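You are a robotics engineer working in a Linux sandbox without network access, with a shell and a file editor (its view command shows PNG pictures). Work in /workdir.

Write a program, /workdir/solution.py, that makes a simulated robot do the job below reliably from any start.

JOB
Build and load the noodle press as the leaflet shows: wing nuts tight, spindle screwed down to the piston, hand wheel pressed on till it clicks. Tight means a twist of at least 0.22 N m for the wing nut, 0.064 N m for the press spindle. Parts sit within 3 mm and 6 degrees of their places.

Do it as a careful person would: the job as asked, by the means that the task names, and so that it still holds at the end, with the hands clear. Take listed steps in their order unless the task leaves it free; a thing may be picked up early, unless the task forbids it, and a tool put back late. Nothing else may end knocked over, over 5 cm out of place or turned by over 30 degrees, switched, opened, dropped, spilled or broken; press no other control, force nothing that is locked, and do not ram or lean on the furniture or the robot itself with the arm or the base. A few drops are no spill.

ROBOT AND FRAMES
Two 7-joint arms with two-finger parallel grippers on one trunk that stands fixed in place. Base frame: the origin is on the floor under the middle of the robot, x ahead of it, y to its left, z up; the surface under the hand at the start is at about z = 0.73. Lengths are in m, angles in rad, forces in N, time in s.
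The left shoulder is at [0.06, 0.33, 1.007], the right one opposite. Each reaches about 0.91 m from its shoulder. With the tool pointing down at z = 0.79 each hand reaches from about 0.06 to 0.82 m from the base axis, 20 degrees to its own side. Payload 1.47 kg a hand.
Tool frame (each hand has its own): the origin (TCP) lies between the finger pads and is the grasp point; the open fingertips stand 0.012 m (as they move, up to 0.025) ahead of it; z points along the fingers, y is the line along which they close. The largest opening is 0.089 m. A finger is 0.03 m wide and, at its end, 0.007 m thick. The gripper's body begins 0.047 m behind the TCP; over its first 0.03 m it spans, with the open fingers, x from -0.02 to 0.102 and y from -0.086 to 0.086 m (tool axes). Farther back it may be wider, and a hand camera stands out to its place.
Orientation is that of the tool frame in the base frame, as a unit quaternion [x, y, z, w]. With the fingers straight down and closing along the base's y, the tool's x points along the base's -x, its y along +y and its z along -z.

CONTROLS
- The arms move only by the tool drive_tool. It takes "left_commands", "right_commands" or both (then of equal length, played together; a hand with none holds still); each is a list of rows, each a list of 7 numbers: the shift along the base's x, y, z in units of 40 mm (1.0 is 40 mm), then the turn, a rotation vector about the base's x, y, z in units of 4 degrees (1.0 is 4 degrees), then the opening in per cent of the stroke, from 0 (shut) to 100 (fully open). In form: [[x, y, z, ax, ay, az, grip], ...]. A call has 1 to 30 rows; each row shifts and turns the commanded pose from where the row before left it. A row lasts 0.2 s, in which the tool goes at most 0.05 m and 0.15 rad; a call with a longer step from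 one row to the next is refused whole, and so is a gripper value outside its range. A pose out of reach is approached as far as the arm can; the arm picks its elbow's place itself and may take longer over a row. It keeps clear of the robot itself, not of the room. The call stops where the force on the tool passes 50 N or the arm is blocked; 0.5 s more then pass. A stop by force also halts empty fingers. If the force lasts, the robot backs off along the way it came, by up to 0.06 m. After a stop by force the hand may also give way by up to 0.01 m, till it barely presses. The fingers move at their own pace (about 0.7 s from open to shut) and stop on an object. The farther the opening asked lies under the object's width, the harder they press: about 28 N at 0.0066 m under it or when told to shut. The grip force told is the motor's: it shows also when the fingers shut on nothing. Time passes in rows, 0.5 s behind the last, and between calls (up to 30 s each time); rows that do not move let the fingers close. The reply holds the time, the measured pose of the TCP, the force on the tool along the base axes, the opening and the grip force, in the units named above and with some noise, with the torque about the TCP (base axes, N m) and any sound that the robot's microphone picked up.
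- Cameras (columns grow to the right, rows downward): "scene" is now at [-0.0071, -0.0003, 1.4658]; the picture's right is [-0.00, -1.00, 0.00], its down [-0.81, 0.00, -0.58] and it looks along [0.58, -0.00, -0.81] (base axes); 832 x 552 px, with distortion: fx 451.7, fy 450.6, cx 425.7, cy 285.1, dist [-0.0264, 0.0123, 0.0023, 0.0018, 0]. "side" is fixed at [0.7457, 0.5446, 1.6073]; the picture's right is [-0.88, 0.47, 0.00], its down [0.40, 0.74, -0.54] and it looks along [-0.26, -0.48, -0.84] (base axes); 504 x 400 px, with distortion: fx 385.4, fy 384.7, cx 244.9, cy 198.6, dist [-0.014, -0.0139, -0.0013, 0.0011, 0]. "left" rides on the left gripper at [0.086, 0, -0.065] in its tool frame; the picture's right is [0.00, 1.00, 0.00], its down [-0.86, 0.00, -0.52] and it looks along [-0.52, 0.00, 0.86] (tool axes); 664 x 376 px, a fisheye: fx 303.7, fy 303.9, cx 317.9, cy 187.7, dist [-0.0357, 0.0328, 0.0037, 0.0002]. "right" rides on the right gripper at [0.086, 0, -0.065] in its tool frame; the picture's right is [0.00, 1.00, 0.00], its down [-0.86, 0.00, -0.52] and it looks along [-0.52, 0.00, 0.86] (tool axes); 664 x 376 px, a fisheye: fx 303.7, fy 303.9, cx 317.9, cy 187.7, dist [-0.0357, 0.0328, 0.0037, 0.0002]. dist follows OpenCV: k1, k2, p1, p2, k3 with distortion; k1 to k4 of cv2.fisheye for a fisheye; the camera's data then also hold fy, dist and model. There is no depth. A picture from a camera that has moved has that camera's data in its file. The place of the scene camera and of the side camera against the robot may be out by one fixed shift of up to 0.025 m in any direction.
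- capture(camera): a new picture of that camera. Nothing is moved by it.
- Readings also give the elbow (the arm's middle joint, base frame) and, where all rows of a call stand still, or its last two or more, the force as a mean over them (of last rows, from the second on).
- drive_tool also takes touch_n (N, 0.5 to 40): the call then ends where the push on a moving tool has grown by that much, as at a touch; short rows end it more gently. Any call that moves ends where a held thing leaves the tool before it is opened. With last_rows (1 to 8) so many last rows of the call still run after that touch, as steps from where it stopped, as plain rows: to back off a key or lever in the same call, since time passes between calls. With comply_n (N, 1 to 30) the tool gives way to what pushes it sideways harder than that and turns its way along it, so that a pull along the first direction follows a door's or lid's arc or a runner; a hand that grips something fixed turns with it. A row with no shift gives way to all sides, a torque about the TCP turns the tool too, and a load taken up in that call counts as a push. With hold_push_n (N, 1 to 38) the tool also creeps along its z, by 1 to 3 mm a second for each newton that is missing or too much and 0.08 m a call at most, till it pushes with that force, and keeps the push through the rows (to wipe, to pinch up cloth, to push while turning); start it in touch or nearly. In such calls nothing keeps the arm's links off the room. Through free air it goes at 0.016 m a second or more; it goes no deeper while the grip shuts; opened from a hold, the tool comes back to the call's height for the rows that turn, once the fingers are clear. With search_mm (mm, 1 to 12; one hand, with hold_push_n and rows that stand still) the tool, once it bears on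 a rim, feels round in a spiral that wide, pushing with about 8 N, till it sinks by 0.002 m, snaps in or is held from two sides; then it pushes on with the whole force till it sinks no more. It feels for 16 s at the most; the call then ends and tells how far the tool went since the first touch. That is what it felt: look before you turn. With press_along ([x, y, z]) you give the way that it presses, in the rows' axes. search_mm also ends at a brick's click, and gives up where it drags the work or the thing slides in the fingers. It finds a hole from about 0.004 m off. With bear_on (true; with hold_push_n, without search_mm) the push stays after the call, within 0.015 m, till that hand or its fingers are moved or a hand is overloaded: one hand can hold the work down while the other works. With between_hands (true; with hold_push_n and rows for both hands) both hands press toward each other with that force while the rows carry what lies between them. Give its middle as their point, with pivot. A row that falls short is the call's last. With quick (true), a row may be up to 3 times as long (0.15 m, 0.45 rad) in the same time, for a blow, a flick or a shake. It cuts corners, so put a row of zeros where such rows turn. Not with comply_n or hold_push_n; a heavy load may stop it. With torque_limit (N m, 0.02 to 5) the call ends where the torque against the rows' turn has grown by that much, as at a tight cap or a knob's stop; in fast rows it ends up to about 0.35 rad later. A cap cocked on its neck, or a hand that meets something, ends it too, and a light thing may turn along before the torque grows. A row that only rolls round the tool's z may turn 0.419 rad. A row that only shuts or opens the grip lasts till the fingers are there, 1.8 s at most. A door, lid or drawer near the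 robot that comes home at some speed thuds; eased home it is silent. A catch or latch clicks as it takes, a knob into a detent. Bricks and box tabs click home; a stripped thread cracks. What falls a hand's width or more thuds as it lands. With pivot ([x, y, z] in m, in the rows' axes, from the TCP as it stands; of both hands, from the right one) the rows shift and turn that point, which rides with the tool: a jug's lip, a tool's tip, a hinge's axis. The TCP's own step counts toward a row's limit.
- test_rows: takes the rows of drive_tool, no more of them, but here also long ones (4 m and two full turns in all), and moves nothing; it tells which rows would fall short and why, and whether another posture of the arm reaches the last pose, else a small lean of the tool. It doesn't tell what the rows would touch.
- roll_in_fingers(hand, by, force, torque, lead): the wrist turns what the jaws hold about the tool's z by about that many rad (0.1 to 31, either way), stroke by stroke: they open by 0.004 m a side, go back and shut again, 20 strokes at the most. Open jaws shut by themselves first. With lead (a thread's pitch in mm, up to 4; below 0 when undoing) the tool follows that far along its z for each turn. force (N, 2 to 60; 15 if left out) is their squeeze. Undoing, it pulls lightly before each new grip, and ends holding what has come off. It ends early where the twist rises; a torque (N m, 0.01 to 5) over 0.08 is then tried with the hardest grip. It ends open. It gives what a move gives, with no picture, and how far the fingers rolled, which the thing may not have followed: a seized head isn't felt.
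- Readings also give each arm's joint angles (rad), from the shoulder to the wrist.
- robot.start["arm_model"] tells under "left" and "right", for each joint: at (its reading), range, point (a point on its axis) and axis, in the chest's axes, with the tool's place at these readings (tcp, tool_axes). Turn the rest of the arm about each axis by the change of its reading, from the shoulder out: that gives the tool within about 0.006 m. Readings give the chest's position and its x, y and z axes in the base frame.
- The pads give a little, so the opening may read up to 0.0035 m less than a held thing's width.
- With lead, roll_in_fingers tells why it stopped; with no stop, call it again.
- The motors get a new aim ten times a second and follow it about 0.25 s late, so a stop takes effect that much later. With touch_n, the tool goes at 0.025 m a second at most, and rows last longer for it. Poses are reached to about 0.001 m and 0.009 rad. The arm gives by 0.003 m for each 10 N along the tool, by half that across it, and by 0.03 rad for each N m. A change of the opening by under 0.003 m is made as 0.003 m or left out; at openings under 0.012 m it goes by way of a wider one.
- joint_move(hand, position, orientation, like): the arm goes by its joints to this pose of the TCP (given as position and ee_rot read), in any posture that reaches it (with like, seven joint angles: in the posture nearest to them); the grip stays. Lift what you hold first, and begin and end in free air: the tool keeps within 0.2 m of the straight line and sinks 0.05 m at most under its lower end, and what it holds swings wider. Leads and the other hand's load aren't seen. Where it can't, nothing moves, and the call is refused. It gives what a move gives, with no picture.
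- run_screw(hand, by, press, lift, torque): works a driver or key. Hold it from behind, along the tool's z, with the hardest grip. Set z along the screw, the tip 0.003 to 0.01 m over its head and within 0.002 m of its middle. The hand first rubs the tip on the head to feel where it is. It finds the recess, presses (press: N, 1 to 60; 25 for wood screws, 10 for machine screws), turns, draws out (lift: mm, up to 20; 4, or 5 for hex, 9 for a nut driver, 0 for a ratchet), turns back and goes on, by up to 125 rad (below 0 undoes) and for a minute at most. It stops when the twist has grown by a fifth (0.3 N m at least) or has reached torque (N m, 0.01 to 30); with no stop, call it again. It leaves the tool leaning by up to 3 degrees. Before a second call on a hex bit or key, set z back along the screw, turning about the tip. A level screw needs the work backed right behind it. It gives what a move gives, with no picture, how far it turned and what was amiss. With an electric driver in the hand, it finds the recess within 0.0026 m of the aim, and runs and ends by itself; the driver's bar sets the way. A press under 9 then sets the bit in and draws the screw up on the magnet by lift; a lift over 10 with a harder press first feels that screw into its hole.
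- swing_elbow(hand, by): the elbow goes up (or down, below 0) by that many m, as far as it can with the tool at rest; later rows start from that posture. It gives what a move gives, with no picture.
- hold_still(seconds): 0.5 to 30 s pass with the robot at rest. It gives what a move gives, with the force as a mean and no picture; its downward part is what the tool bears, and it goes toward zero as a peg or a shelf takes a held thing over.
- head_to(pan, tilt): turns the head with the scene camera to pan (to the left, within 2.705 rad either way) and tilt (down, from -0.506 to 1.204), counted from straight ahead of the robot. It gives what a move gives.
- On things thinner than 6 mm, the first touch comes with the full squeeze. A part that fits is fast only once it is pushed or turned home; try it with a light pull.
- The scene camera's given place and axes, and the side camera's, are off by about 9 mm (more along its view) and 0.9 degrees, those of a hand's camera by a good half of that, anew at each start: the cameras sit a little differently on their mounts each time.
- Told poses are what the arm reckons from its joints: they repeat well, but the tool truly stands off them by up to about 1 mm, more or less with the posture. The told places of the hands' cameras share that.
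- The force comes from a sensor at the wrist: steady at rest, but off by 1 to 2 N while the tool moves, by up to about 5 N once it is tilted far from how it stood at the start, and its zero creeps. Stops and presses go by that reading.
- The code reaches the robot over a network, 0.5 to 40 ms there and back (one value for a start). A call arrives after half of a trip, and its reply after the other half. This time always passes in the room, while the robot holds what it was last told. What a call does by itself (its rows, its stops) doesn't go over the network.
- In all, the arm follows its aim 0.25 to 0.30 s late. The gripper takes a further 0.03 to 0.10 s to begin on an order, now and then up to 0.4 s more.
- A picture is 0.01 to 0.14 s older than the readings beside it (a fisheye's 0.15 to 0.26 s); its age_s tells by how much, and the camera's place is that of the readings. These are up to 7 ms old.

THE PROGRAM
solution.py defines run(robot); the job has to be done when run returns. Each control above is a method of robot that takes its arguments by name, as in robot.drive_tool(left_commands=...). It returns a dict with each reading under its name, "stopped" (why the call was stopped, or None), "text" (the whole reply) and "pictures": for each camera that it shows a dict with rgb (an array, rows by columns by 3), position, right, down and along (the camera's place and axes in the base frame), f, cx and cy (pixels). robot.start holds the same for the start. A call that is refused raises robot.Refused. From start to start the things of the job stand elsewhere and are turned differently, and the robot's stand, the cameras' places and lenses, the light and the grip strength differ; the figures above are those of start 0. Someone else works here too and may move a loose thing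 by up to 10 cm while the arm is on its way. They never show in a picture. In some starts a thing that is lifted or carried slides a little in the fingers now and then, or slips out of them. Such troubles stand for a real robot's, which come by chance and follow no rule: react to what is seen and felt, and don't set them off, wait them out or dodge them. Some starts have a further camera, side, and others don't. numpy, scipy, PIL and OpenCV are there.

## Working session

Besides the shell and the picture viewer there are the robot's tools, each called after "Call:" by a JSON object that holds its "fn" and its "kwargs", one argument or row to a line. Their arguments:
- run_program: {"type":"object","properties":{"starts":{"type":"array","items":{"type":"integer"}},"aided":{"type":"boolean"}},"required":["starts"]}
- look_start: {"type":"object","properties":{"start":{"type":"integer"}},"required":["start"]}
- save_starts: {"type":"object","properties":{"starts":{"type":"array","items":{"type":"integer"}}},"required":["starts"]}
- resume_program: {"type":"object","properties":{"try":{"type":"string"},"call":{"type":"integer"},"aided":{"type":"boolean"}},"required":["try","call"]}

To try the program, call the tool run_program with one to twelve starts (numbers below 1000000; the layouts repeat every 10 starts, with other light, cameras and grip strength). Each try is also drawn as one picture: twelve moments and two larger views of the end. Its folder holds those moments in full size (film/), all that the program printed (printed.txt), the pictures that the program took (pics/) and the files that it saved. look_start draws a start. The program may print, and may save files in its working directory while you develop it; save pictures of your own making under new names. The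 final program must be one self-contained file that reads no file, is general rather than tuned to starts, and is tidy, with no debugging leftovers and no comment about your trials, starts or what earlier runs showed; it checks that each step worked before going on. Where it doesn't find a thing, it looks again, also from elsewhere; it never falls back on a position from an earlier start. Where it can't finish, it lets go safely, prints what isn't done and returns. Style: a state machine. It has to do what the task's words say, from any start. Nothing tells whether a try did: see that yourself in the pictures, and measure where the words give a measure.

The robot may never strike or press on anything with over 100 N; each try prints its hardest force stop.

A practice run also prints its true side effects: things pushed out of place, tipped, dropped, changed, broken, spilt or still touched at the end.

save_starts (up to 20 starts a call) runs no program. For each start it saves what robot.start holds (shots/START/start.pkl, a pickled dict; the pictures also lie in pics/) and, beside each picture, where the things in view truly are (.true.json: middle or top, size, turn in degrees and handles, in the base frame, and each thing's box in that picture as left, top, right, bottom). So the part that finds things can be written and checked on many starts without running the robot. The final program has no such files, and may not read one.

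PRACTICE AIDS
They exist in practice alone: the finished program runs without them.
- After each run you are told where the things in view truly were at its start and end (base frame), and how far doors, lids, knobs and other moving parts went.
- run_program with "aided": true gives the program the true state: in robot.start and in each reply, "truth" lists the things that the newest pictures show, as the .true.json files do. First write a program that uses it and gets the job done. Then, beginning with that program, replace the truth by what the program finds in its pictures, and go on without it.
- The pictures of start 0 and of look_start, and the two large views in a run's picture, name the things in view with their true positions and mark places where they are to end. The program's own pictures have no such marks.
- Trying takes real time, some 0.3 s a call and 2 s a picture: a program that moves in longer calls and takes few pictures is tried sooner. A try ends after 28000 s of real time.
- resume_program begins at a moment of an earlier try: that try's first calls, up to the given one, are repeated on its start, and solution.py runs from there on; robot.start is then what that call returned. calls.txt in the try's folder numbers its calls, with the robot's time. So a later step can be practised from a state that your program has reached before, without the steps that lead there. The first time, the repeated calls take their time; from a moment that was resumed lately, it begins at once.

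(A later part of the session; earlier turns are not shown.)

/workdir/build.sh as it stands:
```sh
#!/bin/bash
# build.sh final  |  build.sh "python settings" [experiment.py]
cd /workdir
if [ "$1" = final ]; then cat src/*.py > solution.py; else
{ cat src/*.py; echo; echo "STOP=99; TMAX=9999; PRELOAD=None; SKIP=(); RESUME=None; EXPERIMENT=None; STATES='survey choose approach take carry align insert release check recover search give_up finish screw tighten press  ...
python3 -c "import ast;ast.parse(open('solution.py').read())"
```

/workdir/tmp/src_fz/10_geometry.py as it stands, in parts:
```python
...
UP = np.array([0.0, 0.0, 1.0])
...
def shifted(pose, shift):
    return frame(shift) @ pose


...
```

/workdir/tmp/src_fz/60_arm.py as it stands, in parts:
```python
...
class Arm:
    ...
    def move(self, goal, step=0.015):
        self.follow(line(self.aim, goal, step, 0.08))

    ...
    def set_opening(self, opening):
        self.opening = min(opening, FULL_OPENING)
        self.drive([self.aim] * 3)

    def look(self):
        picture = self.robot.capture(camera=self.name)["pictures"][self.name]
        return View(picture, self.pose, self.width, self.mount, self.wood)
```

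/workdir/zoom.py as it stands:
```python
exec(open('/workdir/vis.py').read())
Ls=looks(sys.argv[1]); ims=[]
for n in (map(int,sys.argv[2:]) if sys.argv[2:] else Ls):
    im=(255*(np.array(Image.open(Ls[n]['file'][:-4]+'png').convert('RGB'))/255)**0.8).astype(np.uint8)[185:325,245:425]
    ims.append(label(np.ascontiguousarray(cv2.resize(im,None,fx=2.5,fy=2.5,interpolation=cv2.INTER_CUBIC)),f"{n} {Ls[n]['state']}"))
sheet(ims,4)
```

View /workdir/tmp/a.png

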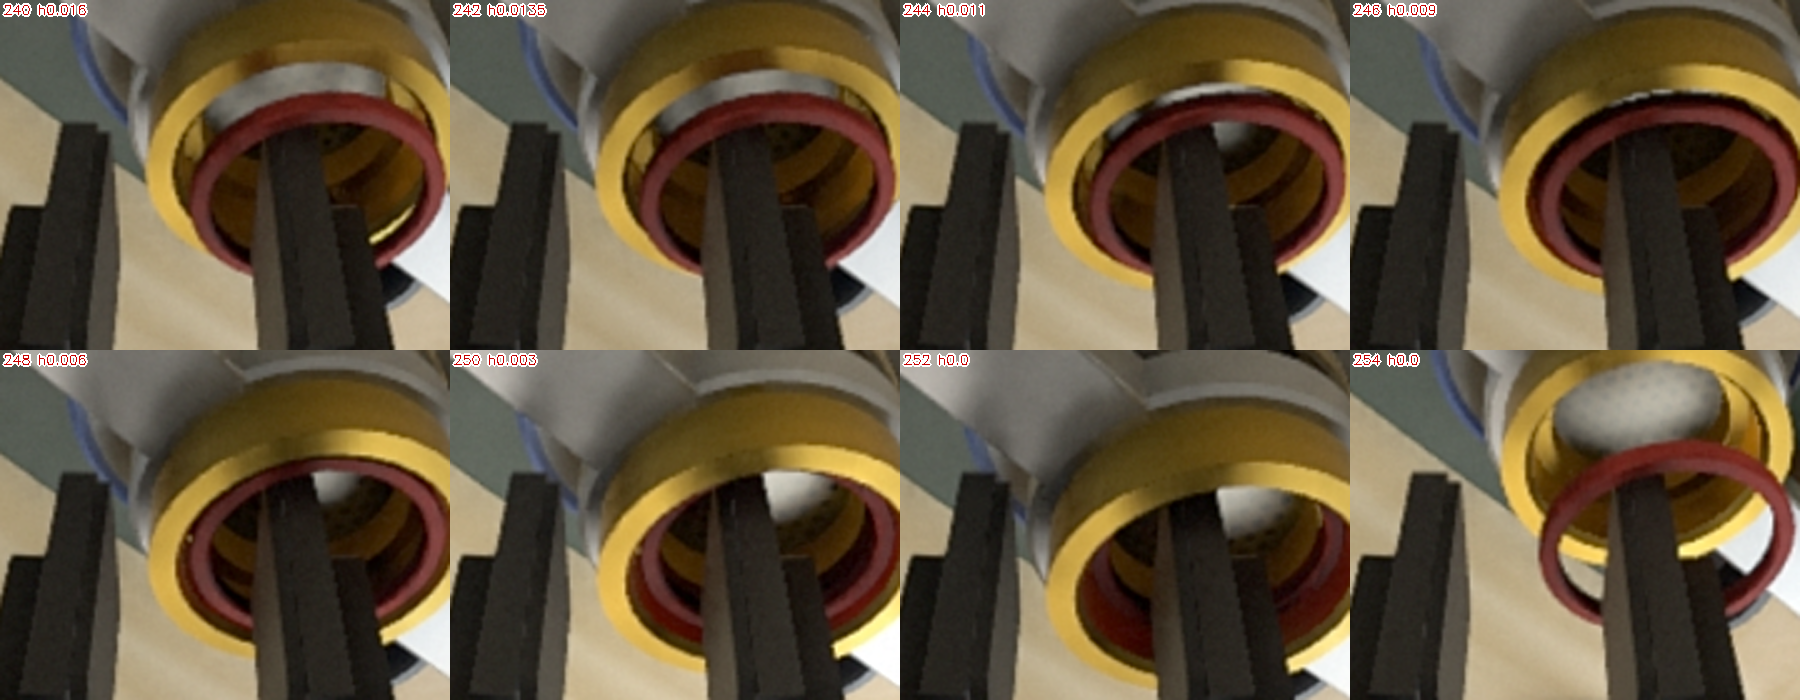

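```bash
cd /workdir; cat > x_seal.py <<'E'
def EXPERIMENT(job, state):
    arm = job.arms[1]; arm.aim = arm.pose; job.arms[0].aim = job.arms[0].pose
    for w in (0.0215, 0.025, 0.029, 0.033, 0.037, 0.041, 0.0445, 0.041, 0.037, 0.033):
        arm.set_opening(w)
        job.now = f'w{w}'
        arm.look()
    for h in (0.004, 0.02):
        arm.move(shifted(arm.aim, h * UP), 0.003)
        arm.look()
E
./build.sh "STOP=10; RESUME=['032_start72']" x_seal.py
```

```text
(no output)
```

Call:
{"fn": "resume_program", "kwargs": {
  "try": "032_start72",
  "call": 241
}}

```text
start 72: the program ran to its end; ended at 499 s after 24 calls; force stops 0; side effects: none; picture: runs/035_start72/film.png
truly, at the start (base frame, m): noodle press base middle [0.56, -0.063, 0.818], turned -88.0 degrees; noodle bowl middle [0.33, 0.102, 0.744], turned -74.0 degrees; bamboo sieve middle [0.44, 0.366, 0.749], turned -87.0 degrees; short pillar middle [0.584, 0.129, 0.755], turned -59.0 degrees; long pillar middle [0.578, 0.208, 0.765], turned -27.0 degrees; short pillar middle [0.866, 0.302, 0.755], turned 169.0 degrees; long pillar middle [0.489, 0.255, 0.765], turned -165.0 degrees; ring yoke middle [0.689, -0.014, 0.736], turned -88.0 degrees; press bridge middle [0.761, 0.036, 0.74], turned -93.0 degrees; brass die middle [0.413, -0.098, 0.742], turned -148.0 degrees; copper die middle [0.485, -0.362, 0.742], turned -24.0 degrees; black die middle [0.564, -0.278, 0.742], turned 16.0 degrees; red seal middle [0.721, -0.245, 0.756], turned -90.0 degrees; brass barrel middle [0.585, 0.325, 0.755], turned -7.0 degrees; rice dough middle [0.627, 0.385, 0.754], turned 40.0 degrees; wooden piston middle [0.737, 0.341, 0.742], turned -125.0 degrees
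truly, at the end (base frame, m): noodle press base middle [0.56, -0.063, 0.818], turned -88.0 degrees; noodle bowl middle [0.573, -0.064, 0.758], turned -178.0 degrees; bamboo sieve middle [0.573, -0.063, 0.767], turned -131.0 degrees; short pillar middle [0.57, 0.033, 0.769], turned 55.0 degrees; long pillar middle [0.578, 0.208, 0.765], turned -27.0 degrees; short pillar middle [0.576, -0.158, 0.769], turned 162.0 degrees; long pillar middle [0.489, 0.255, 0.765], turned -165.0 degrees; ring yoke middle [0.573, -0.063, 0.8], turned 92.0 degrees; press bridge middle [0.761, 0.036, 0.74], turned -93.0 degrees; brass die middle [0.573, -0.064, 0.806], turned -145.0 degrees; copper die middle [0.525, 0.024, 0.756], turned 38.0 degrees; black die middle [0.531, -0.152, 0.756], turned 47.0 degrees; red seal middle [0.574, -0.064, 0.808], turned -131.0 degrees; brass barrel middle [0.585, 0.325, 0.755], turned -7.0 degrees; rice dough middle [0.627, 0.385, 0.754], turned 40.0 degrees; wooden piston middle [0.737, 0.341, 0.742], turned -125.0 degrees
done 8 t 499.4 cpu 1 MB 132
```

```bash
cd /workdir; grep -a -v capture runs/035_start72/log.txt | cut -c1-130; sed -i 's/\[185:325,245:425\]/[185:325,270:450]/' zoom.py; python3 zoom.py 035_start72
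```

```text
/workdir/runs/035_start72
  #253 t484  r n3  [0.5582, -0.0482, 0.8317] F [0.31, 0.33, 0.41] T [-0.04, 0.03, -0.01] w 0.0213 0.1 q [  1  33  34 -22  -3] 
  #255 t485  r n3  [0.558, -0.048, 0.8317] F [-0.18, 0.78, 0.4] T [-0.04, 0.05, -0.01] w 0.0248 0.1 q [  1  33  34 -22  -3] 
  #257 t486  r n3  [0.5578, -0.0477, 0.8318] F [-0.85, 1.46, 0.43] T [-0.04, 0.06, -0.01] w 0.0288 0.0 q [  1  33  34 -22  -3] 
  #259 t487  r n3  [0.558, -0.048, 0.8317] F [-0.02, 0.56, 0.25] T [-0.04, 0.05, -0.02] w 0.0328 0.0 q [  1  33  34 -22  -3] 
  #261 t489  r n3  [0.558, -0.048, 0.8317] F [0.28, 0.25, 0.17] T [-0.04, 0.04, -0.01] w 0.0367 0.0 q [  1  33  34 -22  -3] 
  #263 t490  r n3  [0.558, -0.0479, 0.8317] F [0.28, 0.25, 0.17] T [-0.04, 0.04, -0.02] w 0.0408 0.1 q [  1  33  34 -22  -3] 
  #265 t492  r n3  [0.558, -0.0479, 0.8317] F [0.29, 0.25, 0.19] T [-0.03, 0.04, -0.02] w 0.0447 0.1 q [  1  33  34 -22  -3] 
  #267 t493  r n3  [0.5579, -0.0479, 0.8317] F [0.28, 0.25, 0.19] T [-0.05, 0.03, -0.02] w 0.0408 0.0 q [  1  33  34 -22  -3] 
  #269 t494  r n3  [0.5579, -0.048, 0.8317] F [0.3, 0.26, 0.2] T [-0.05, 0.04, -0.02] w 0.0367 0.0 q [  1  33  34 -22  -3] 
  #271 t495  r n3  [0.558, -0.0479, 0.8317] F [0.3, 0.25, 0.21] T [-0.03, 0.03, -0.02] w 0.0328 0.0 q [  1  33  34 -22  -3] 
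  #273 t497  r n5  [0.5573, -0.0482, 0.8356] F [0.22, 0.23, 0.33] T [-0.03, 0.03, -0.02] w 0.0328 0.0 q [  0  32  34 -22  -3] 
  #275 t499  r n10  [0.5578, -0.0485, 0.8558] F [0.2, 0.22, 0.36] T [-0.03, 0.04, -0.02] w 0.0328 0.1 q [  0  31  35 -21  -4] 
```

View /workdir/tmp/a.png

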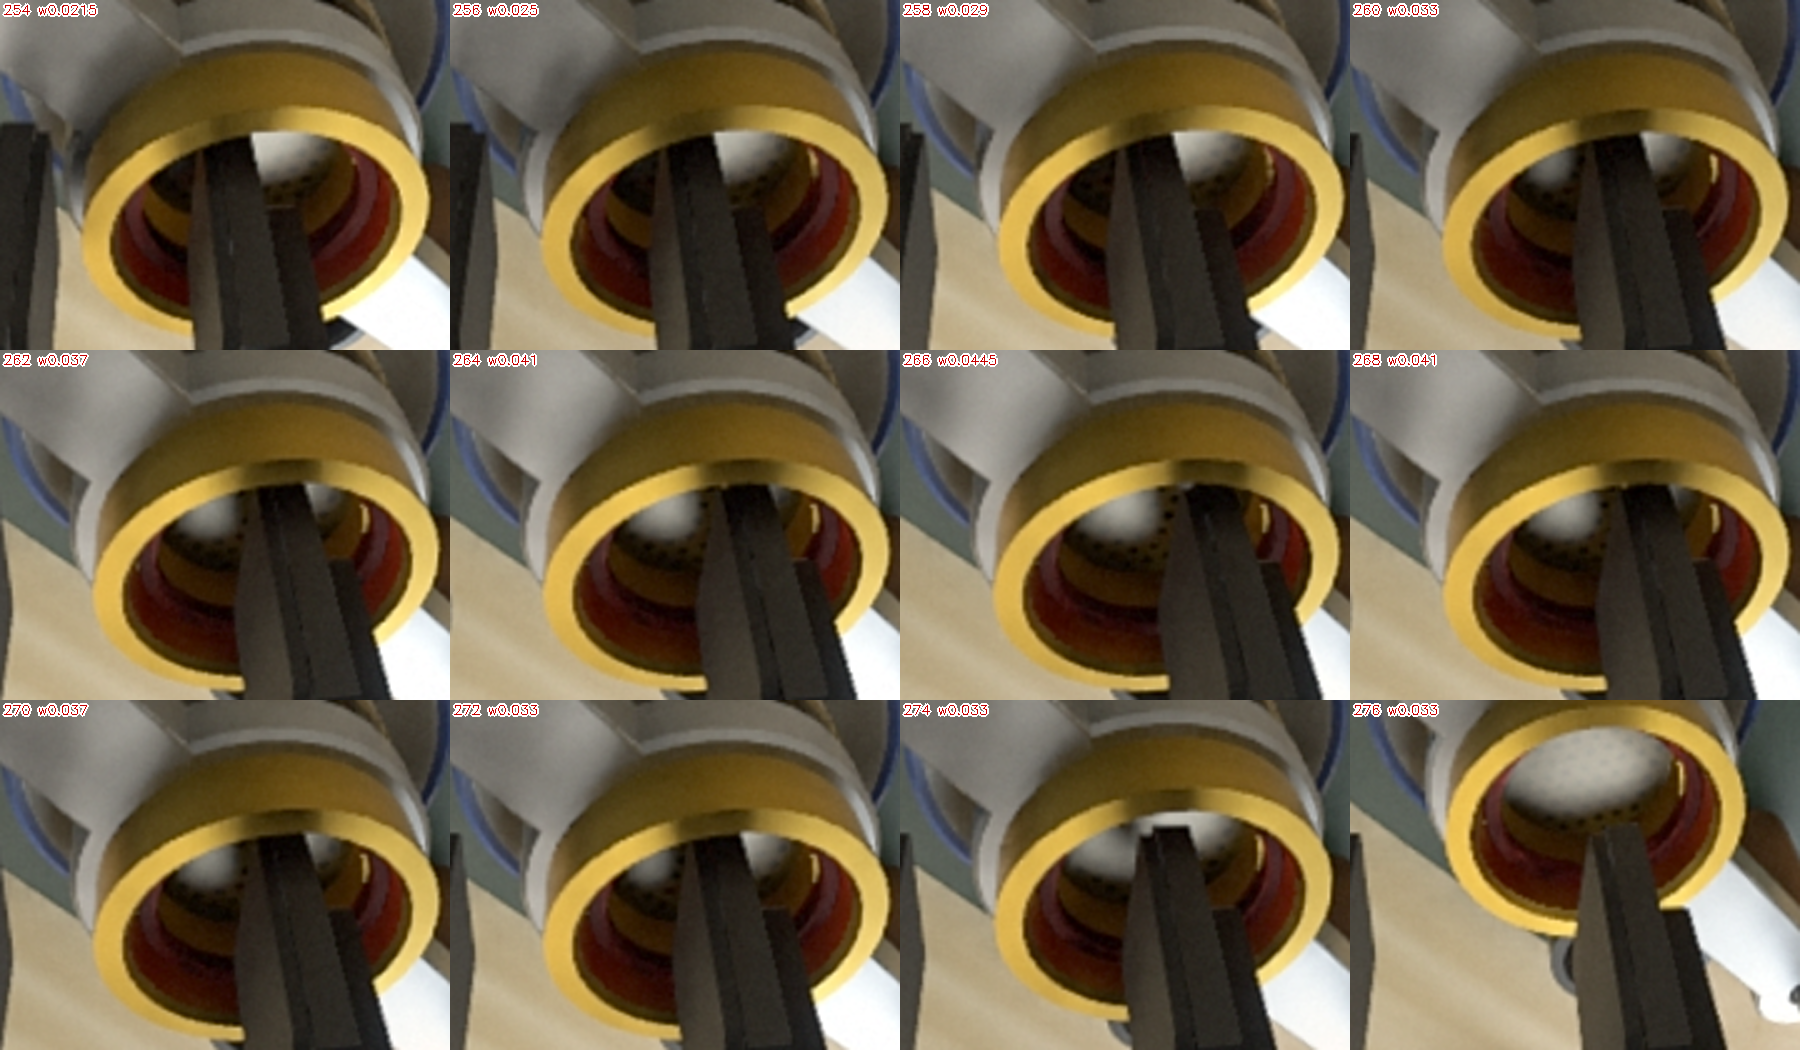

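```bash
cd /workdir && cat build.sh && wc -l src/* && cat src/90_job*
```

```text
#!/bin/bash
# build.sh final  |  build.sh "python settings" [experiment.py]
cd /workdir
if [ "$1" = final ]; then cat src/*.py > solution.py; else
{ cat src/*.py; echo; echo "STOP=99; TMAX=9999; PRELOAD=None; SKIP=(); RESUME=None; EXPERIMENT=None; STATES='survey choose approach take carry align insert release check recover search give_up finish screw tighten press loosen wipe divert push'.split()"; echo "$1"; cat devtail.py; [ -n "$2" ] && cat "$2"; } > solution.py; fi
python3 -c "import ast;ast.parse(open('solution.py').read())"
    13 src/00_head.py
   236 src/10_geometry.py
   145 src/20_parts.py
   200 src/30_view.py
    66 src/40_mount.py
   239 src/50_find.py
   194 src/60_arm.py
   379 src/70_plan.py
    60 src/80_steps.py
   146 src/85_bench.py
   510 src/90_job.py
  2188 total
# ---------------------------------------------------------------- the job

# For the left hand, mirrored for the right one: x, y, heading and lean.
LOOKOUTS = [(0.40, 0.22, -160, -10), (0.45, 0.0, -160, -10), (0.62, 0.02, -170, 0), (0.66, 0.28, -150, 0),
            (0.60, 0.15, -90, 0), (0.68, 0.02, -20, -30), (0.72, 0.28, 0, -30), (0.42, 0.22, 0, -25),
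            (0.55, 0.32, 80, 0), (0.60, 0.50, 80, 0)]
LOOKOUT_HEIGHT = 0.98
PARKING = (0.30, 0.50, 1.10)
OFFSETS = grid(spaced(-0.004, 0.004, 0.0004), spaced(-0.004, 0.004, 0.0004), [0.0])
PROBES = 14
WOUND_UP = 135
PATIENCE = 12


def lookouts(arm, place, rolls):
    """Tool poses from which the camera sees the place from several sides."""
    over = pointing((min(place[0], 0.74), place[1], max(LOOKOUT_HEIGHT, place[2] + 0.09)), 0)
    return [arm.drawn_in(arm.with_roll(over, roll) @ frame((0.05, 0, 0))) for roll in rolls]


def likely_near(offset, spread):
    """A weight for each of the offsets at which a part is tried on its seat."""
    return 1 / (1 + ((OFFSETS - offset)[:, :2] ** 2).sum(1) / spread ** 2) ** 2


def after_miss(offset, cue):
    """How a try that stood on the rim changes these weights: the mouth is not there, but rather where the cue points."""
    away = (OFFSETS - offset)[:, :2]
    distance = np.linalg.norm(away, axis=1) + 1e-9
    return (1 - 0.95 * np.exp(-0.5 * (distance / 0.00045) ** 2)) * np.exp(np.clip(away @ cue[:2] / distance, -2, 2))


class Job:
    """A state machine: each state is a method that returns the next one."""

    def __init__(self, robot):
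        self.robot = robot
        self.faults = (Trouble, robot.Refused, ValueError, IndexError, cv2.error)
        self.arms = [Arm(robot, "left", 1), Arm(robot, "right", -1)]
        self.bench, self.steps = Bench(), leaflet_steps()
        self.plan, self.views = None, []
        self.held, self.sighted = None, None
        self.begin_step()

    def begin_step(self):
        self.tries, self.failed, self.turned, self.fastened = 0, [], 0.0, False

    def run(self, state=None):
        state = state or self.survey
        while state:
            try:
                state = state()
            except self.faults as trouble:
                print(f"{self.step.kind}: {trouble}")
                if "passed its limit" in str(trouble):
                    self.bench.doubt_press()
                self.tries += 1
                state = self.recover if self.tries < PATIENCE + 4 else self.give_up

    # The step at hand

    @property
    def remaining(self):
        return self.steps[len(self.bench.built):]

    @property
    def step(self):
        return (self.remaining or self.steps[-1:])[0]

    @property
    def in_hand(self):
        """The part that is held, at the pose that it has now."""
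        return replace(self.plan.thing, pose=self.plan.arm.pose @ self.held)

    @property
    def way_home(self):
        """The state that completes this step once its part is in the seat."""
        return {"wing nut": self.screw, "spindle": self.screw, "wheel": self.press, "seal": self.wipe}.get(self.step.kind, self.release)

    def sits(self, thing):
        aside, above, tilt = self.bench.offset(thing, self.step)
        return np.hypot(aside, above) < 0.003 and tilt < 5 and (self.fastened or not self.step.catch)

    def mounted(self, thing):
        """Whether the thing is on its thread or pin, so that it must not be lifted."""
        aside, above, tilt = self.bench.offset(thing, self.step)
        return thing.kind == self.step.kind and self.step.catch and aside < 0.005 and tilt < 12 and -0.006 < above < self.step.catch + 0.004

    # Moving about

    def room_for(self, arm):
        if self.held is not None and arm is self.plan.arm:
            return clearance(arm, self.bench.obstacles(self.plan.thing), arm.width, (self.plan.thing.shape, self.held))
        return clearance(arm, self.bench.obstacles(), max(arm.width, arm.opening))

    def travel(self, arm, goal):
        """While it is not known where the press stands, the way leads high over it."""
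        arm.follow(route(arm, goal, self.room_for(arm), CRUISING_HEIGHT if self.bench.loose("base") else LOOKOUT_HEIGHT - 0.005))
        if arm.elbow[2] < SHOULDER[2] + 0.03:
            arm.lift_elbow()

    def park(self, arm):
        """Brings the arm to its own side; where rows do not get there, by its joints from high over the table."""
        parking = pointing(np.multiply(PARKING, (1, arm.side, 1)), 30 * arm.side)
        try:
            if gap(arm.aim, parking) > 0.02:
                self.travel(arm, parking)
        except Trouble:
            arm.lift_elbow()
            arm.drive(line(arm.aim, shifted(arm.aim, (PARKING[2] - arm.aim[2, 3]) * UP), 0.02))
            if arm.pose[2, 3] < PARKING[2] - 0.06:
                raise
        if arm.drift > 0.35 or gap(arm.aim, parking) > 0.02:
            arm.straighten_out(parking)

    def make_room_for(self, arm):
        for other in self.arms:
            if other is not arm or arm.drift > 0.7:
                self.park(other)

    def looks_from(self, arm, tools):
        self.make_room_for(arm)
        arm.opening, views = FULL_OPENING, []
        room = self.room_for(arm)
        for tool in filter(lambda tool: room(tool) > SAFE, tools):
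            self.travel(arm, tool)
            views.append(arm.look())
        return views

    # Finding and planning

    def survey(self):
        """Looks the table over with both hands, learns how their cameras sit and finds every part.
        A later survey looks from other places."""
        views, bench = [], self.bench
        for arm in self.arms:
            strays = bool(bench.things) * RANDOM.uniform(-1, 1, np.shape(LOOKOUTS)) * (0.04, 0.05, 10, 8)
            own = self.looks_from(arm, [arm.drawn_in(pointing((x, y * arm.side, LOOKOUT_HEIGHT), heading * arm.side, lean))
                                        for x, y, heading, lean in LOOKOUTS + strays])
            correction = mount_error(own)
            arm.mount = arm.mount @ correction
            for view in own:
                view.pose = view.pose @ correction
            views += own
        bench.things = bench.things or [find_leaflet(views)]
        bench.take_stock(views, WORK_AREA)
        bench.clutter = find_clutter(views, bench.things)
        return self.choose

    def search(self):
        """Looks from all sides at the place where the part was last."""
        thing = self.plan.thing
        arm = min(self.arms, key=lambda arm: np.linalg.norm(arm.shoulder - thing.middle))
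        views = self.looks_from(arm, lookouts(arm, thing.middle, range(-125, 126, 50)))
        self.bench.take_stock(views, [(at - 0.16, at + 0.16) for at in thing.middle[:2]])
        return self.survey if thing.missing else self.choose

    def choose(self):
        """Ticks the step off if its part sits. Else plans a move: to the seat, or first to where a better grasp can be had."""
        self.plan, bench, step = None, self.bench, self.step
        if not self.remaining:
            return self.finish
        if self.tries >= PATIENCE:
            return self.give_up
        if not (bench.loose(step.kind) and bench.loose("base")):
            raise Trouble("the part is not to be seen")
        seat = bench.seat(step)
        thing = min(bench.loose(step.kind), key=lambda thing: gap(thing.pose, seat.poses[0]))
        if self.sits(thing):
            thing.pose = upright(thing, bench.place(step)[2, 3])
            bench.built.append(thing)
            self.begin_step()
            return self.choose
        self.tries += 1
        planner = bench.planner(bench.burden(thing))
        seats = [seat] * (planner.thing is thing)
        if not self.mounted(thing):
            seats = itertools.chain(seats, [replace(seat, final=False)] * (planner.thing.kind == step.kind == "spindle"),
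                                    bench.free_seats(planner.thing, tilt_of(planner.thing.pose) - 45 if planner.fallen else 0))
        self.plan = next(filter(None, (planner.plan(self.arms, seat, self.failed) for seat in seats)), None)
        if not (self.plan or self.mounted(thing)):
            self.plan = planner.pushing(self.arms)
        if not self.plan:
            raise Trouble("no grasp reaches the part")
        return self.approach

    # Taking a part

    def approach(self):
        """Brings the open hand near the part and looks whether it still stands there."""
        plan, arm = self.plan, self.plan.arm
        self.make_room_for(arm)
        arm.set_opening(min(arm.opening, plan.take.opening))
        arm.opening, self.views = plan.take.opening, []
        self.travel(arm, backed_off(plan.take.part @ plan.grasp.pose, HOVER))
        self.sight_part(0.005)
        return self.take if plan.seat else self.push

    def sight_part(self, reach):
        """Looks at the part and carries the planned grasp over to where it is seen; gives the tool's pose.
        Views from one side may leave the height of a lying part open: then it is kept as it was."""
        plan, thing, known = self.plan, self.plan.thing, self.bench.things
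        self.views.append(plan.arm.look())
        stands = tilt_of(thing.pose) < 1
        for views, freedoms in ((self.views[-1:] if stands else self.views, None), (self.views, None if stands else ON_TABLE)):
            seen = tracked(thing, views, known, reach, freedoms)
            if 0 < seen.score < 0.15:
                break
            if seen.score > 0.8 * sure(thing.kind) and abs(seen.middle[2] - thing.middle[2]) < 0.005 and seen.sunk < 0.001:
                plan.take.part = seen.pose @ np.linalg.inv(thing.pose) @ plan.take.part
                thing.pose = seen.pose
                return plan.take.part @ plan.grasp.pose
        raise Trouble("the part is no longer where it was")

    def take(self):
        """Puts the fingers around the part, measures it between them and shuts them."""
        plan, arm, grasp = self.plan, self.plan.arm, self.plan.grasp
        tool = backed_off(plan.take.part @ grasp.pose, 0.007 * grasp.by_wall)
        arm.move(backed_off(tool, 0.045))
        if arm.feel(tool, 0.005):
            raise Trouble("the hand met something on its way to the part")
        arm.follow([tool])
        tool = self.sight_part(0.003)
        if grasp.by_wall:
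            arm.move(backed_off(tool, 0.006))
            arm.feel(backed_off(tool, -0.004), 0.0007, 2.5)
            if arm.pose[2, 3] > tool[2, 3] - 0.0009:
                arm.set_opening(0)
                arm.set_opening(plan.take.opening)
                arm.feel(backed_off(tool, -0.008), 0.0007, 4.0)
        elif gap(tool, arm.pose) > 0.001:
            arm.move(tool)
        arm.set_opening(grasp.shut)
        if not arm.grips(grasp):
            raise Trouble("the fingers did not shut on the part")
        self.held = np.linalg.inv(arm.pose) @ plan.take.part
        self.held[1, 3] = np.linalg.inv(grasp.pose)[1, 3]
        if self.mounted(plan.thing):
            arm.move(plumb((*plan.leave.part[:2, 3], arm.aim[2, 3]), arm.aim))
            return self.way_home
        self.sighted = self.sight_hold(arm.look(), self.held, 0.0015)
        if self.sighted.score > 0.3:
            self.held[1, 3] = self.sighted.pose[1, 3]
        return self.carry

    def push(self):
        """Sets the shut fingers behind a part that no grasp reaches, and pushes it along."""
        plan, arm = self.plan, self.plan.arm
        stroke = (plan.leave.part - plan.take.part)[:3, 3] * (1, 1, 0)
        start = shifted(plan.leave.part @ plan.grasp.pose, -stroke)
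        arm.move(backed_off(start, 0.045))
        arm.feel(start, 0.005)
        if gap(arm.aim, start) < 0.003:
            arm.feel(shifted(arm.aim, stroke), 0.004, 7.0)
        arm.move(backed_off(arm.aim, 0.05), 0.008)
        return self.search

    def sight_hold(self, view, held, reach):
        """The part in the tool's frame, as the view shows it: it may have slid between the pads or swung about their middle."""
        plan, pose, across = self.plan, view.tool @ held, view.tool[:3, 1]
        pads = carry(view.tool, (0, 0, fingertip(plan.grasp.width) - 0.006))
        freedoms = np.array([[*across, 0, 0, 0], [*UP, 0, 0, 0], [*np.cross(across, pose[:3, 3] - pads), *across]])
        seen, score = fit(plan.thing.shape, pose, [view], freedoms, reach, held=True)
        return Thing(plan.thing.kind, np.linalg.inv(view.tool) @ seen, score)

    def check_hold(self, view):
        """Makes sure that the part is still held, and allows for what it has slid since it was last seen."""
        if not self.plan.arm.grips(self.plan.grasp):
            raise Trouble("the part has left the fingers")
        near, far = (self.sight_hold(view, self.sighted.pose, reach) for reach in (0.0015, 0.008))
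        seen = far if far.score > near.score + 0.08 else near
        change = seen.pose @ np.linalg.inv(self.sighted.pose)
        if seen.score > 0.3 and np.linalg.norm(seen.skin - self.sighted.skin, axis=1).max() > 0.0025:
            self.held, self.sighted = change @ self.held, seen
            if tilt_of(change) > 8 and self.plan.seat.final:
                raise Trouble("the part has swung in the fingers")

    # Putting it in place

    def carry(self):
        """Lifts the part and brings it over its seat, looking first from the side and then from straight above."""
        plan, arm = self.plan, self.plan.arm
        lifts = np.array([shifted(arm.aim, height * UP) for height in np.arange(0.035, 0.19, 0.01)])
        free = self.bench.obstacles(plan.thing).around(arm.aim[:3, 3]).distances(plan.thing.shape, lifts @ self.held).min(1)
        arm.move(arm.drawn_in(lifts[np.argmax(free > 0.008)]), 0.008)
        over = shifted(plan.leave.part, (plan.seat.mouth + 0.03 - plan.leave.part[2, 3]) * UP) @ np.linalg.inv(self.held)
        if plan.seat.final and plan.thing.kind in THREADS:
            over = arm.with_roll(over, WOUND_UP)
            plan.leave.part[:3, :3] = (over @ self.held)[:3, :3]
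        back, room = -0.03 * over[:3, 0] * (1, 1, 0) / np.linalg.norm(over[:2, 0]), self.room_for(arm)
        asides = (arm.drawn_in(shifted(over, carry(turn("z", yaw), back) + height * UP))
                  for height in (0.015, 0.06, 0.12) for yaw in (0, 40, -40, 80, -80) if plan.seat.on_press)
        self.views = []
        for tool in [*itertools.islice(filter(lambda tool: room(tool) > SAFE, asides), 1), over]:
            self.travel(arm, tool)
            self.views.append(arm.look())
        return self.align

    def align(self):
        """Measures how the part sits in the fingers and where its seat is, with the same camera."""
        plan = self.plan
        self.check_hold(self.views[-1])
        if plan.seat.on_press:
            for view in self.views:
                view.hide(Thing(plan.thing.kind, view.tool @ self.held))
            self.bench.sight_press(self.views, self.step.receiver, self.bench.besides(plan.thing))
            poses = self.bench.seat(self.step).poses
            plan.leave.part = poses[np.einsum("nij,ij->n", poses[:, :3, :3], plan.leave.part[:3, :3]).argmax()]
        return self.loosen if plan.grasp.by_wall and plan.seat.on_press else self.insert

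    def loosen(self):
        """The seal clings to the inner finger: the outer one is opened clear of the die, and the inner one takes it in alone."""
        plan, arm = self.plan, self.plan.arm
        arm.move(shifted(plan.leave.part, (plan.seat.mouth + 0.003 - plan.leave.part[2, 3]) * UP) @ np.linalg.inv(self.held))
        width = arm.width
        arm.set_opening(width + 0.011)
        self.held[1, 3] += np.sign(self.held[1, 3]) * (arm.width - width) / 2
        plan.leave.drop = 0.0
        return self.insert

    def insert(self):
        """Lowers the part by feel; where it stands on a rim, it is tried a little to the side, the way the rim pushes it."""
        plan, arm = self.plan, self.plan.arm
        rim = plan.seat.mouth - plan.leave.part[2, 3]
        enough = plan.leave.drop + np.clip(0.6 * (rim - plan.leave.drop), 0.002, 0.005)
        belief, unloaded, self.turned = likely_near(0, 0.0012), arm.force, 0.0
        for probe in range(PROBES):
            seated = plan.leave.part @ np.linalg.inv(self.held)
            aimed, level = shifted(seated, OFFSETS[belief.argmax()]), max(rim, plan.leave.drop) + 0.004
            arm.move(shifted(aimed, level * UP))
            above, unloaded = arm.pose, (unloaded + arm.force) / 2
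            self.lower(aimed, level)
            reached, slid = (arm.pose - seated)[:3, 3], (arm.pose - above)[:3, 3]
            if reached[2] < enough or not plan.seat.on_press:
                return self.way_home if plan.seat.final else self.release
            if reached[2] < rim - 0.007:
                rim, belief = reached[2], likely_near(reached, 0.0008)
            belief = belief ** 0.85 * after_miss(reached, 2 * (arm.force - unloaded) + 600 * slid)
            if probe % 4 == 3 and not plan.grasp.by_wall:
                self.check_hold(arm.look())
        arm.move(shifted(arm.aim, 0.02 * UP), 0.005)
        raise Trouble("the part does not go into its seat")

    def lower(self, seated, level):
        """Goes down from this level over the seat till something is felt, slowly at both ends of the way."""
        arm, last = self.plan.arm, self.plan.leave.drop or -0.003
        for height, step, push in ((max(level - 0.03, last), 0.001, self.step.push), (last + 0.007, 0.004, 6.0), (last, 0.001, 5.0)):
            if height < level and arm.feel(shifted(seated, height * UP), step, push):
                break
            level = min(level, height)

    def screw(self):
        """Turns the part down its thread stroke by stroke, with a light push, till it bears."""
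        arm, thread = self.plan.arm, THREADS[self.step.kind]
        while self.turned < 2 * thread.whole:
            if arm.wrist_roll < 45 - WOUND_UP:
                self.regrip(thread)
            before = arm.wrist_roll
            stopped = arm.roll(before + WOUND_UP, thread.pace, 0.0015, torque_limit=thread.bearing)
            self.turned += before - arm.wrist_roll
            if stopped and self.turned < 0.6 * thread.whole:
                raise Trouble("the thread binds before the part is down")
            if stopped:
                return self.tighten
        raise Trouble("the thread does not take")

    def regrip(self, thread):
        """Opens, turns back by a stroke and shuts again, at the height from which the part is driven home."""
        arm, grasp = self.plan.arm, self.plan.grasp
        height = self.bench.place(self.step)[2, 3] + thread.tips + fingertip(grasp.width)
        arm.set_opening(thread.clear)
        arm.roll(-thread.stroke, 22, arm.aim[2, 3] - height)
        arm.set_opening(0)
        if not arm.grips(grasp):
            raise Trouble("the part is not on its thread")

    def tighten(self):
        """Twists on in small steps till the wrist feels the twist that is wanted."""
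        plan, arm, thread = self.plan, self.plan.arm, THREADS[self.step.kind]
        arm.set_opening(thread.clear)
        slack = arm.resting_twist()
        arm.set_opening(0)
        if arm.wrist_roll < 70 - WOUND_UP:
            self.regrip(thread)
        for _ in range(32):
            arm.roll(2.5, 2.5)
            if arm.torque[2] - slack > thread.tight and arm.resting_twist() - slack > 0.85 * thread.tight:
                self.fastened, plan.leave.opening = True, thread.clear
                return self.release
        self.tries += 1
        return self.screw if self.tries < PATIENCE else self.recover

    def press(self):
        """Lets go of the wheel on its pin and presses on its hub with the shut fingers till it clicks."""
        plan, arm = self.plan, self.plan.arm
        plan.thing.pose, arm.sounds = self.in_hand.pose, ""
        arm.set_opening(plan.leave.opening)
        self.held, place = None, self.bench.place(self.step)
        on_hub = plumb(carry(place, (plan.thing.shape.high[2] + fingertip(0)) * UP), arm.aim)
        arm.move(backed_off(on_hub, 0.016))
        arm.set_opening(0)
        for push in (25, 31, 37):
            arm.feel(backed_off(on_hub, -0.04), 0.002, push)
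            self.fastened = any(sound in arm.sounds for sound in ("snap", "click"))
            if self.fastened:
                break
        arm.move(backed_off(on_hub, 0.04), 0.008)
        if not self.fastened:
            raise Trouble("the wheel does not click")
        plan.thing.pose = place
        arm.set_opening(FULL_OPENING)
        return self.check

    def wipe(self):
        """Wipes the seal off the inner finger against the die's wall, till it is seen to lie in the die."""
        plan, arm, thing = self.plan, self.plan.arm, self.plan.thing
        seated, opening = arm.aim, arm.opening
        thing.pose, self.held = self.bench.place(self.step), None
        for spread in (0.022, 0.025, 0.028):
            arm.set_opening(opening)
            if gap(arm.aim, seated) > 0.01:
                arm.move(backed_off(seated, 0.03))
                arm.feel(seated, 0.001)
            arm.set_opening(opening + spread)
            arm.set_opening(opening + 0.011)
            arm.move(backed_off(seated, 0.05), 0.008)
            if lines(thing, self.bench.named(self.step.receiver), arm.look()):
                return self.choose
        raise Trouble("the seal does not stay in the die")

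    def release(self):
        """Lets go and draws the hand back. A part that is not left standing comes to rest in its own way."""
        plan, arm, thing = self.plan, self.plan.arm, self.plan.thing
        thing.pose, stands = self.in_hand.pose, tilt_of(plan.leave.part) < 1
        if stands:
            thing.pose = upright(thing, plan.leave.part[2, 3] - self.fastened * self.step.catch)
        arm.set_opening(plan.leave.opening)
        self.held = None
        arm.move(backed_off(arm.aim, 0.05), 0.008)
        return self.check if stands else self.search

    def check(self):
        """Looks whether the part stands where it was left; in doubt, from other sides too."""
        plan, arm, thing = self.plan, self.plan.arm, self.plan.thing
        views, slips = [arm.look()], range(0, 41, 10) if thing.kind == "wing nut" else [0]
        for tool in [*lookouts(arm, thing.middle, np.clip(arm.wrist_roll + np.array([0, -70, 70]), -140, 140)), None]:
            seen = max((tracked(replace(thing, pose=thing.pose @ turn("z", slip)), views, self.bench.things, 0.003)
                        for slip in slips), key=lambda fit: fit.score)
            if seen.score > sure(thing.kind) and (not plan.seat.final or self.sits(seen)):
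                thing.pose = seen.pose
                return self.choose
            if tool is None:
                raise Trouble("the part is not seen where it was left")
            views += self.looks_from(arm, [tool])

    # When something has gone wrong, and at the end

    def recover(self):
        """Sets down what the hand still holds, or draws the empty hand back to look for the part."""
        if not self.plan:
            return self.survey if self.tries < PATIENCE else self.give_up
        plan, arm, thing = self.plan, self.plan.arm, self.plan.thing
        self.failed.append((arm, plan.grasp))
        if self.held is not None:
            thing.pose = self.in_hand.pose
            arm.set_opening(plan.grasp.shut)
            if plan.grasp.by_wall and arm.grips(plan.grasp):
                self.held[1, 3] = self.sighted.pose[1, 3]
                return self.carry
            if arm.grips(plan.grasp) and not self.mounted(thing):
                return self.divert
            if not self.mounted(thing):
                thing.pose = upright(thing, TABLE)
            self.held = None
        arm.set_opening(max(plan.take.opening, arm.opening))
        arm.drive(line(arm.aim, arm.drawn_in(backed_off(arm.aim, 0.05)), 0.008))
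        arm.lift_elbow()
        return self.search

    def divert(self):
        """Finds a free spot for the held part, from where it can be taken anew."""
        plan = self.plan
        planner, grasp = self.bench.planner(plan.thing), replace(plan.grasp, pose=np.linalg.inv(self.held))
        for seat in self.bench.free_seats(plan.thing, 90):
            leave = planner.leaving(plan.arm, grasp, seat, planner.others.around(seat.poses[0, :3, 3]), 7.0)
            if leave.part is not None:
                plan.seat, plan.leave = seat, leave
                return self.carry
        raise Trouble("there is no spot to set the part down")

    def give_up(self):
        """Lowers what is still held till it touches, lets go of it and tells what is left."""
        print("Not done:", ", ".join(step.kind for step in self.remaining))
        with contextlib.suppress(*self.faults):
            if self.held is not None:
                arm = self.plan.arm
                arm.feel(shifted(arm.aim, (TABLE - arm.aim[2, 3]) * UP), 0.003)
                arm.set_opening(arm.width + 0.02)
                self.held = None
                arm.move(backed_off(arm.aim, 0.05), 0.008)
        return self.finish

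    def finish(self):
        for arm in self.arms:
            with contextlib.suppress(*self.faults):
                self.park(arm)


def run(robot):
    Job(robot).run()
```

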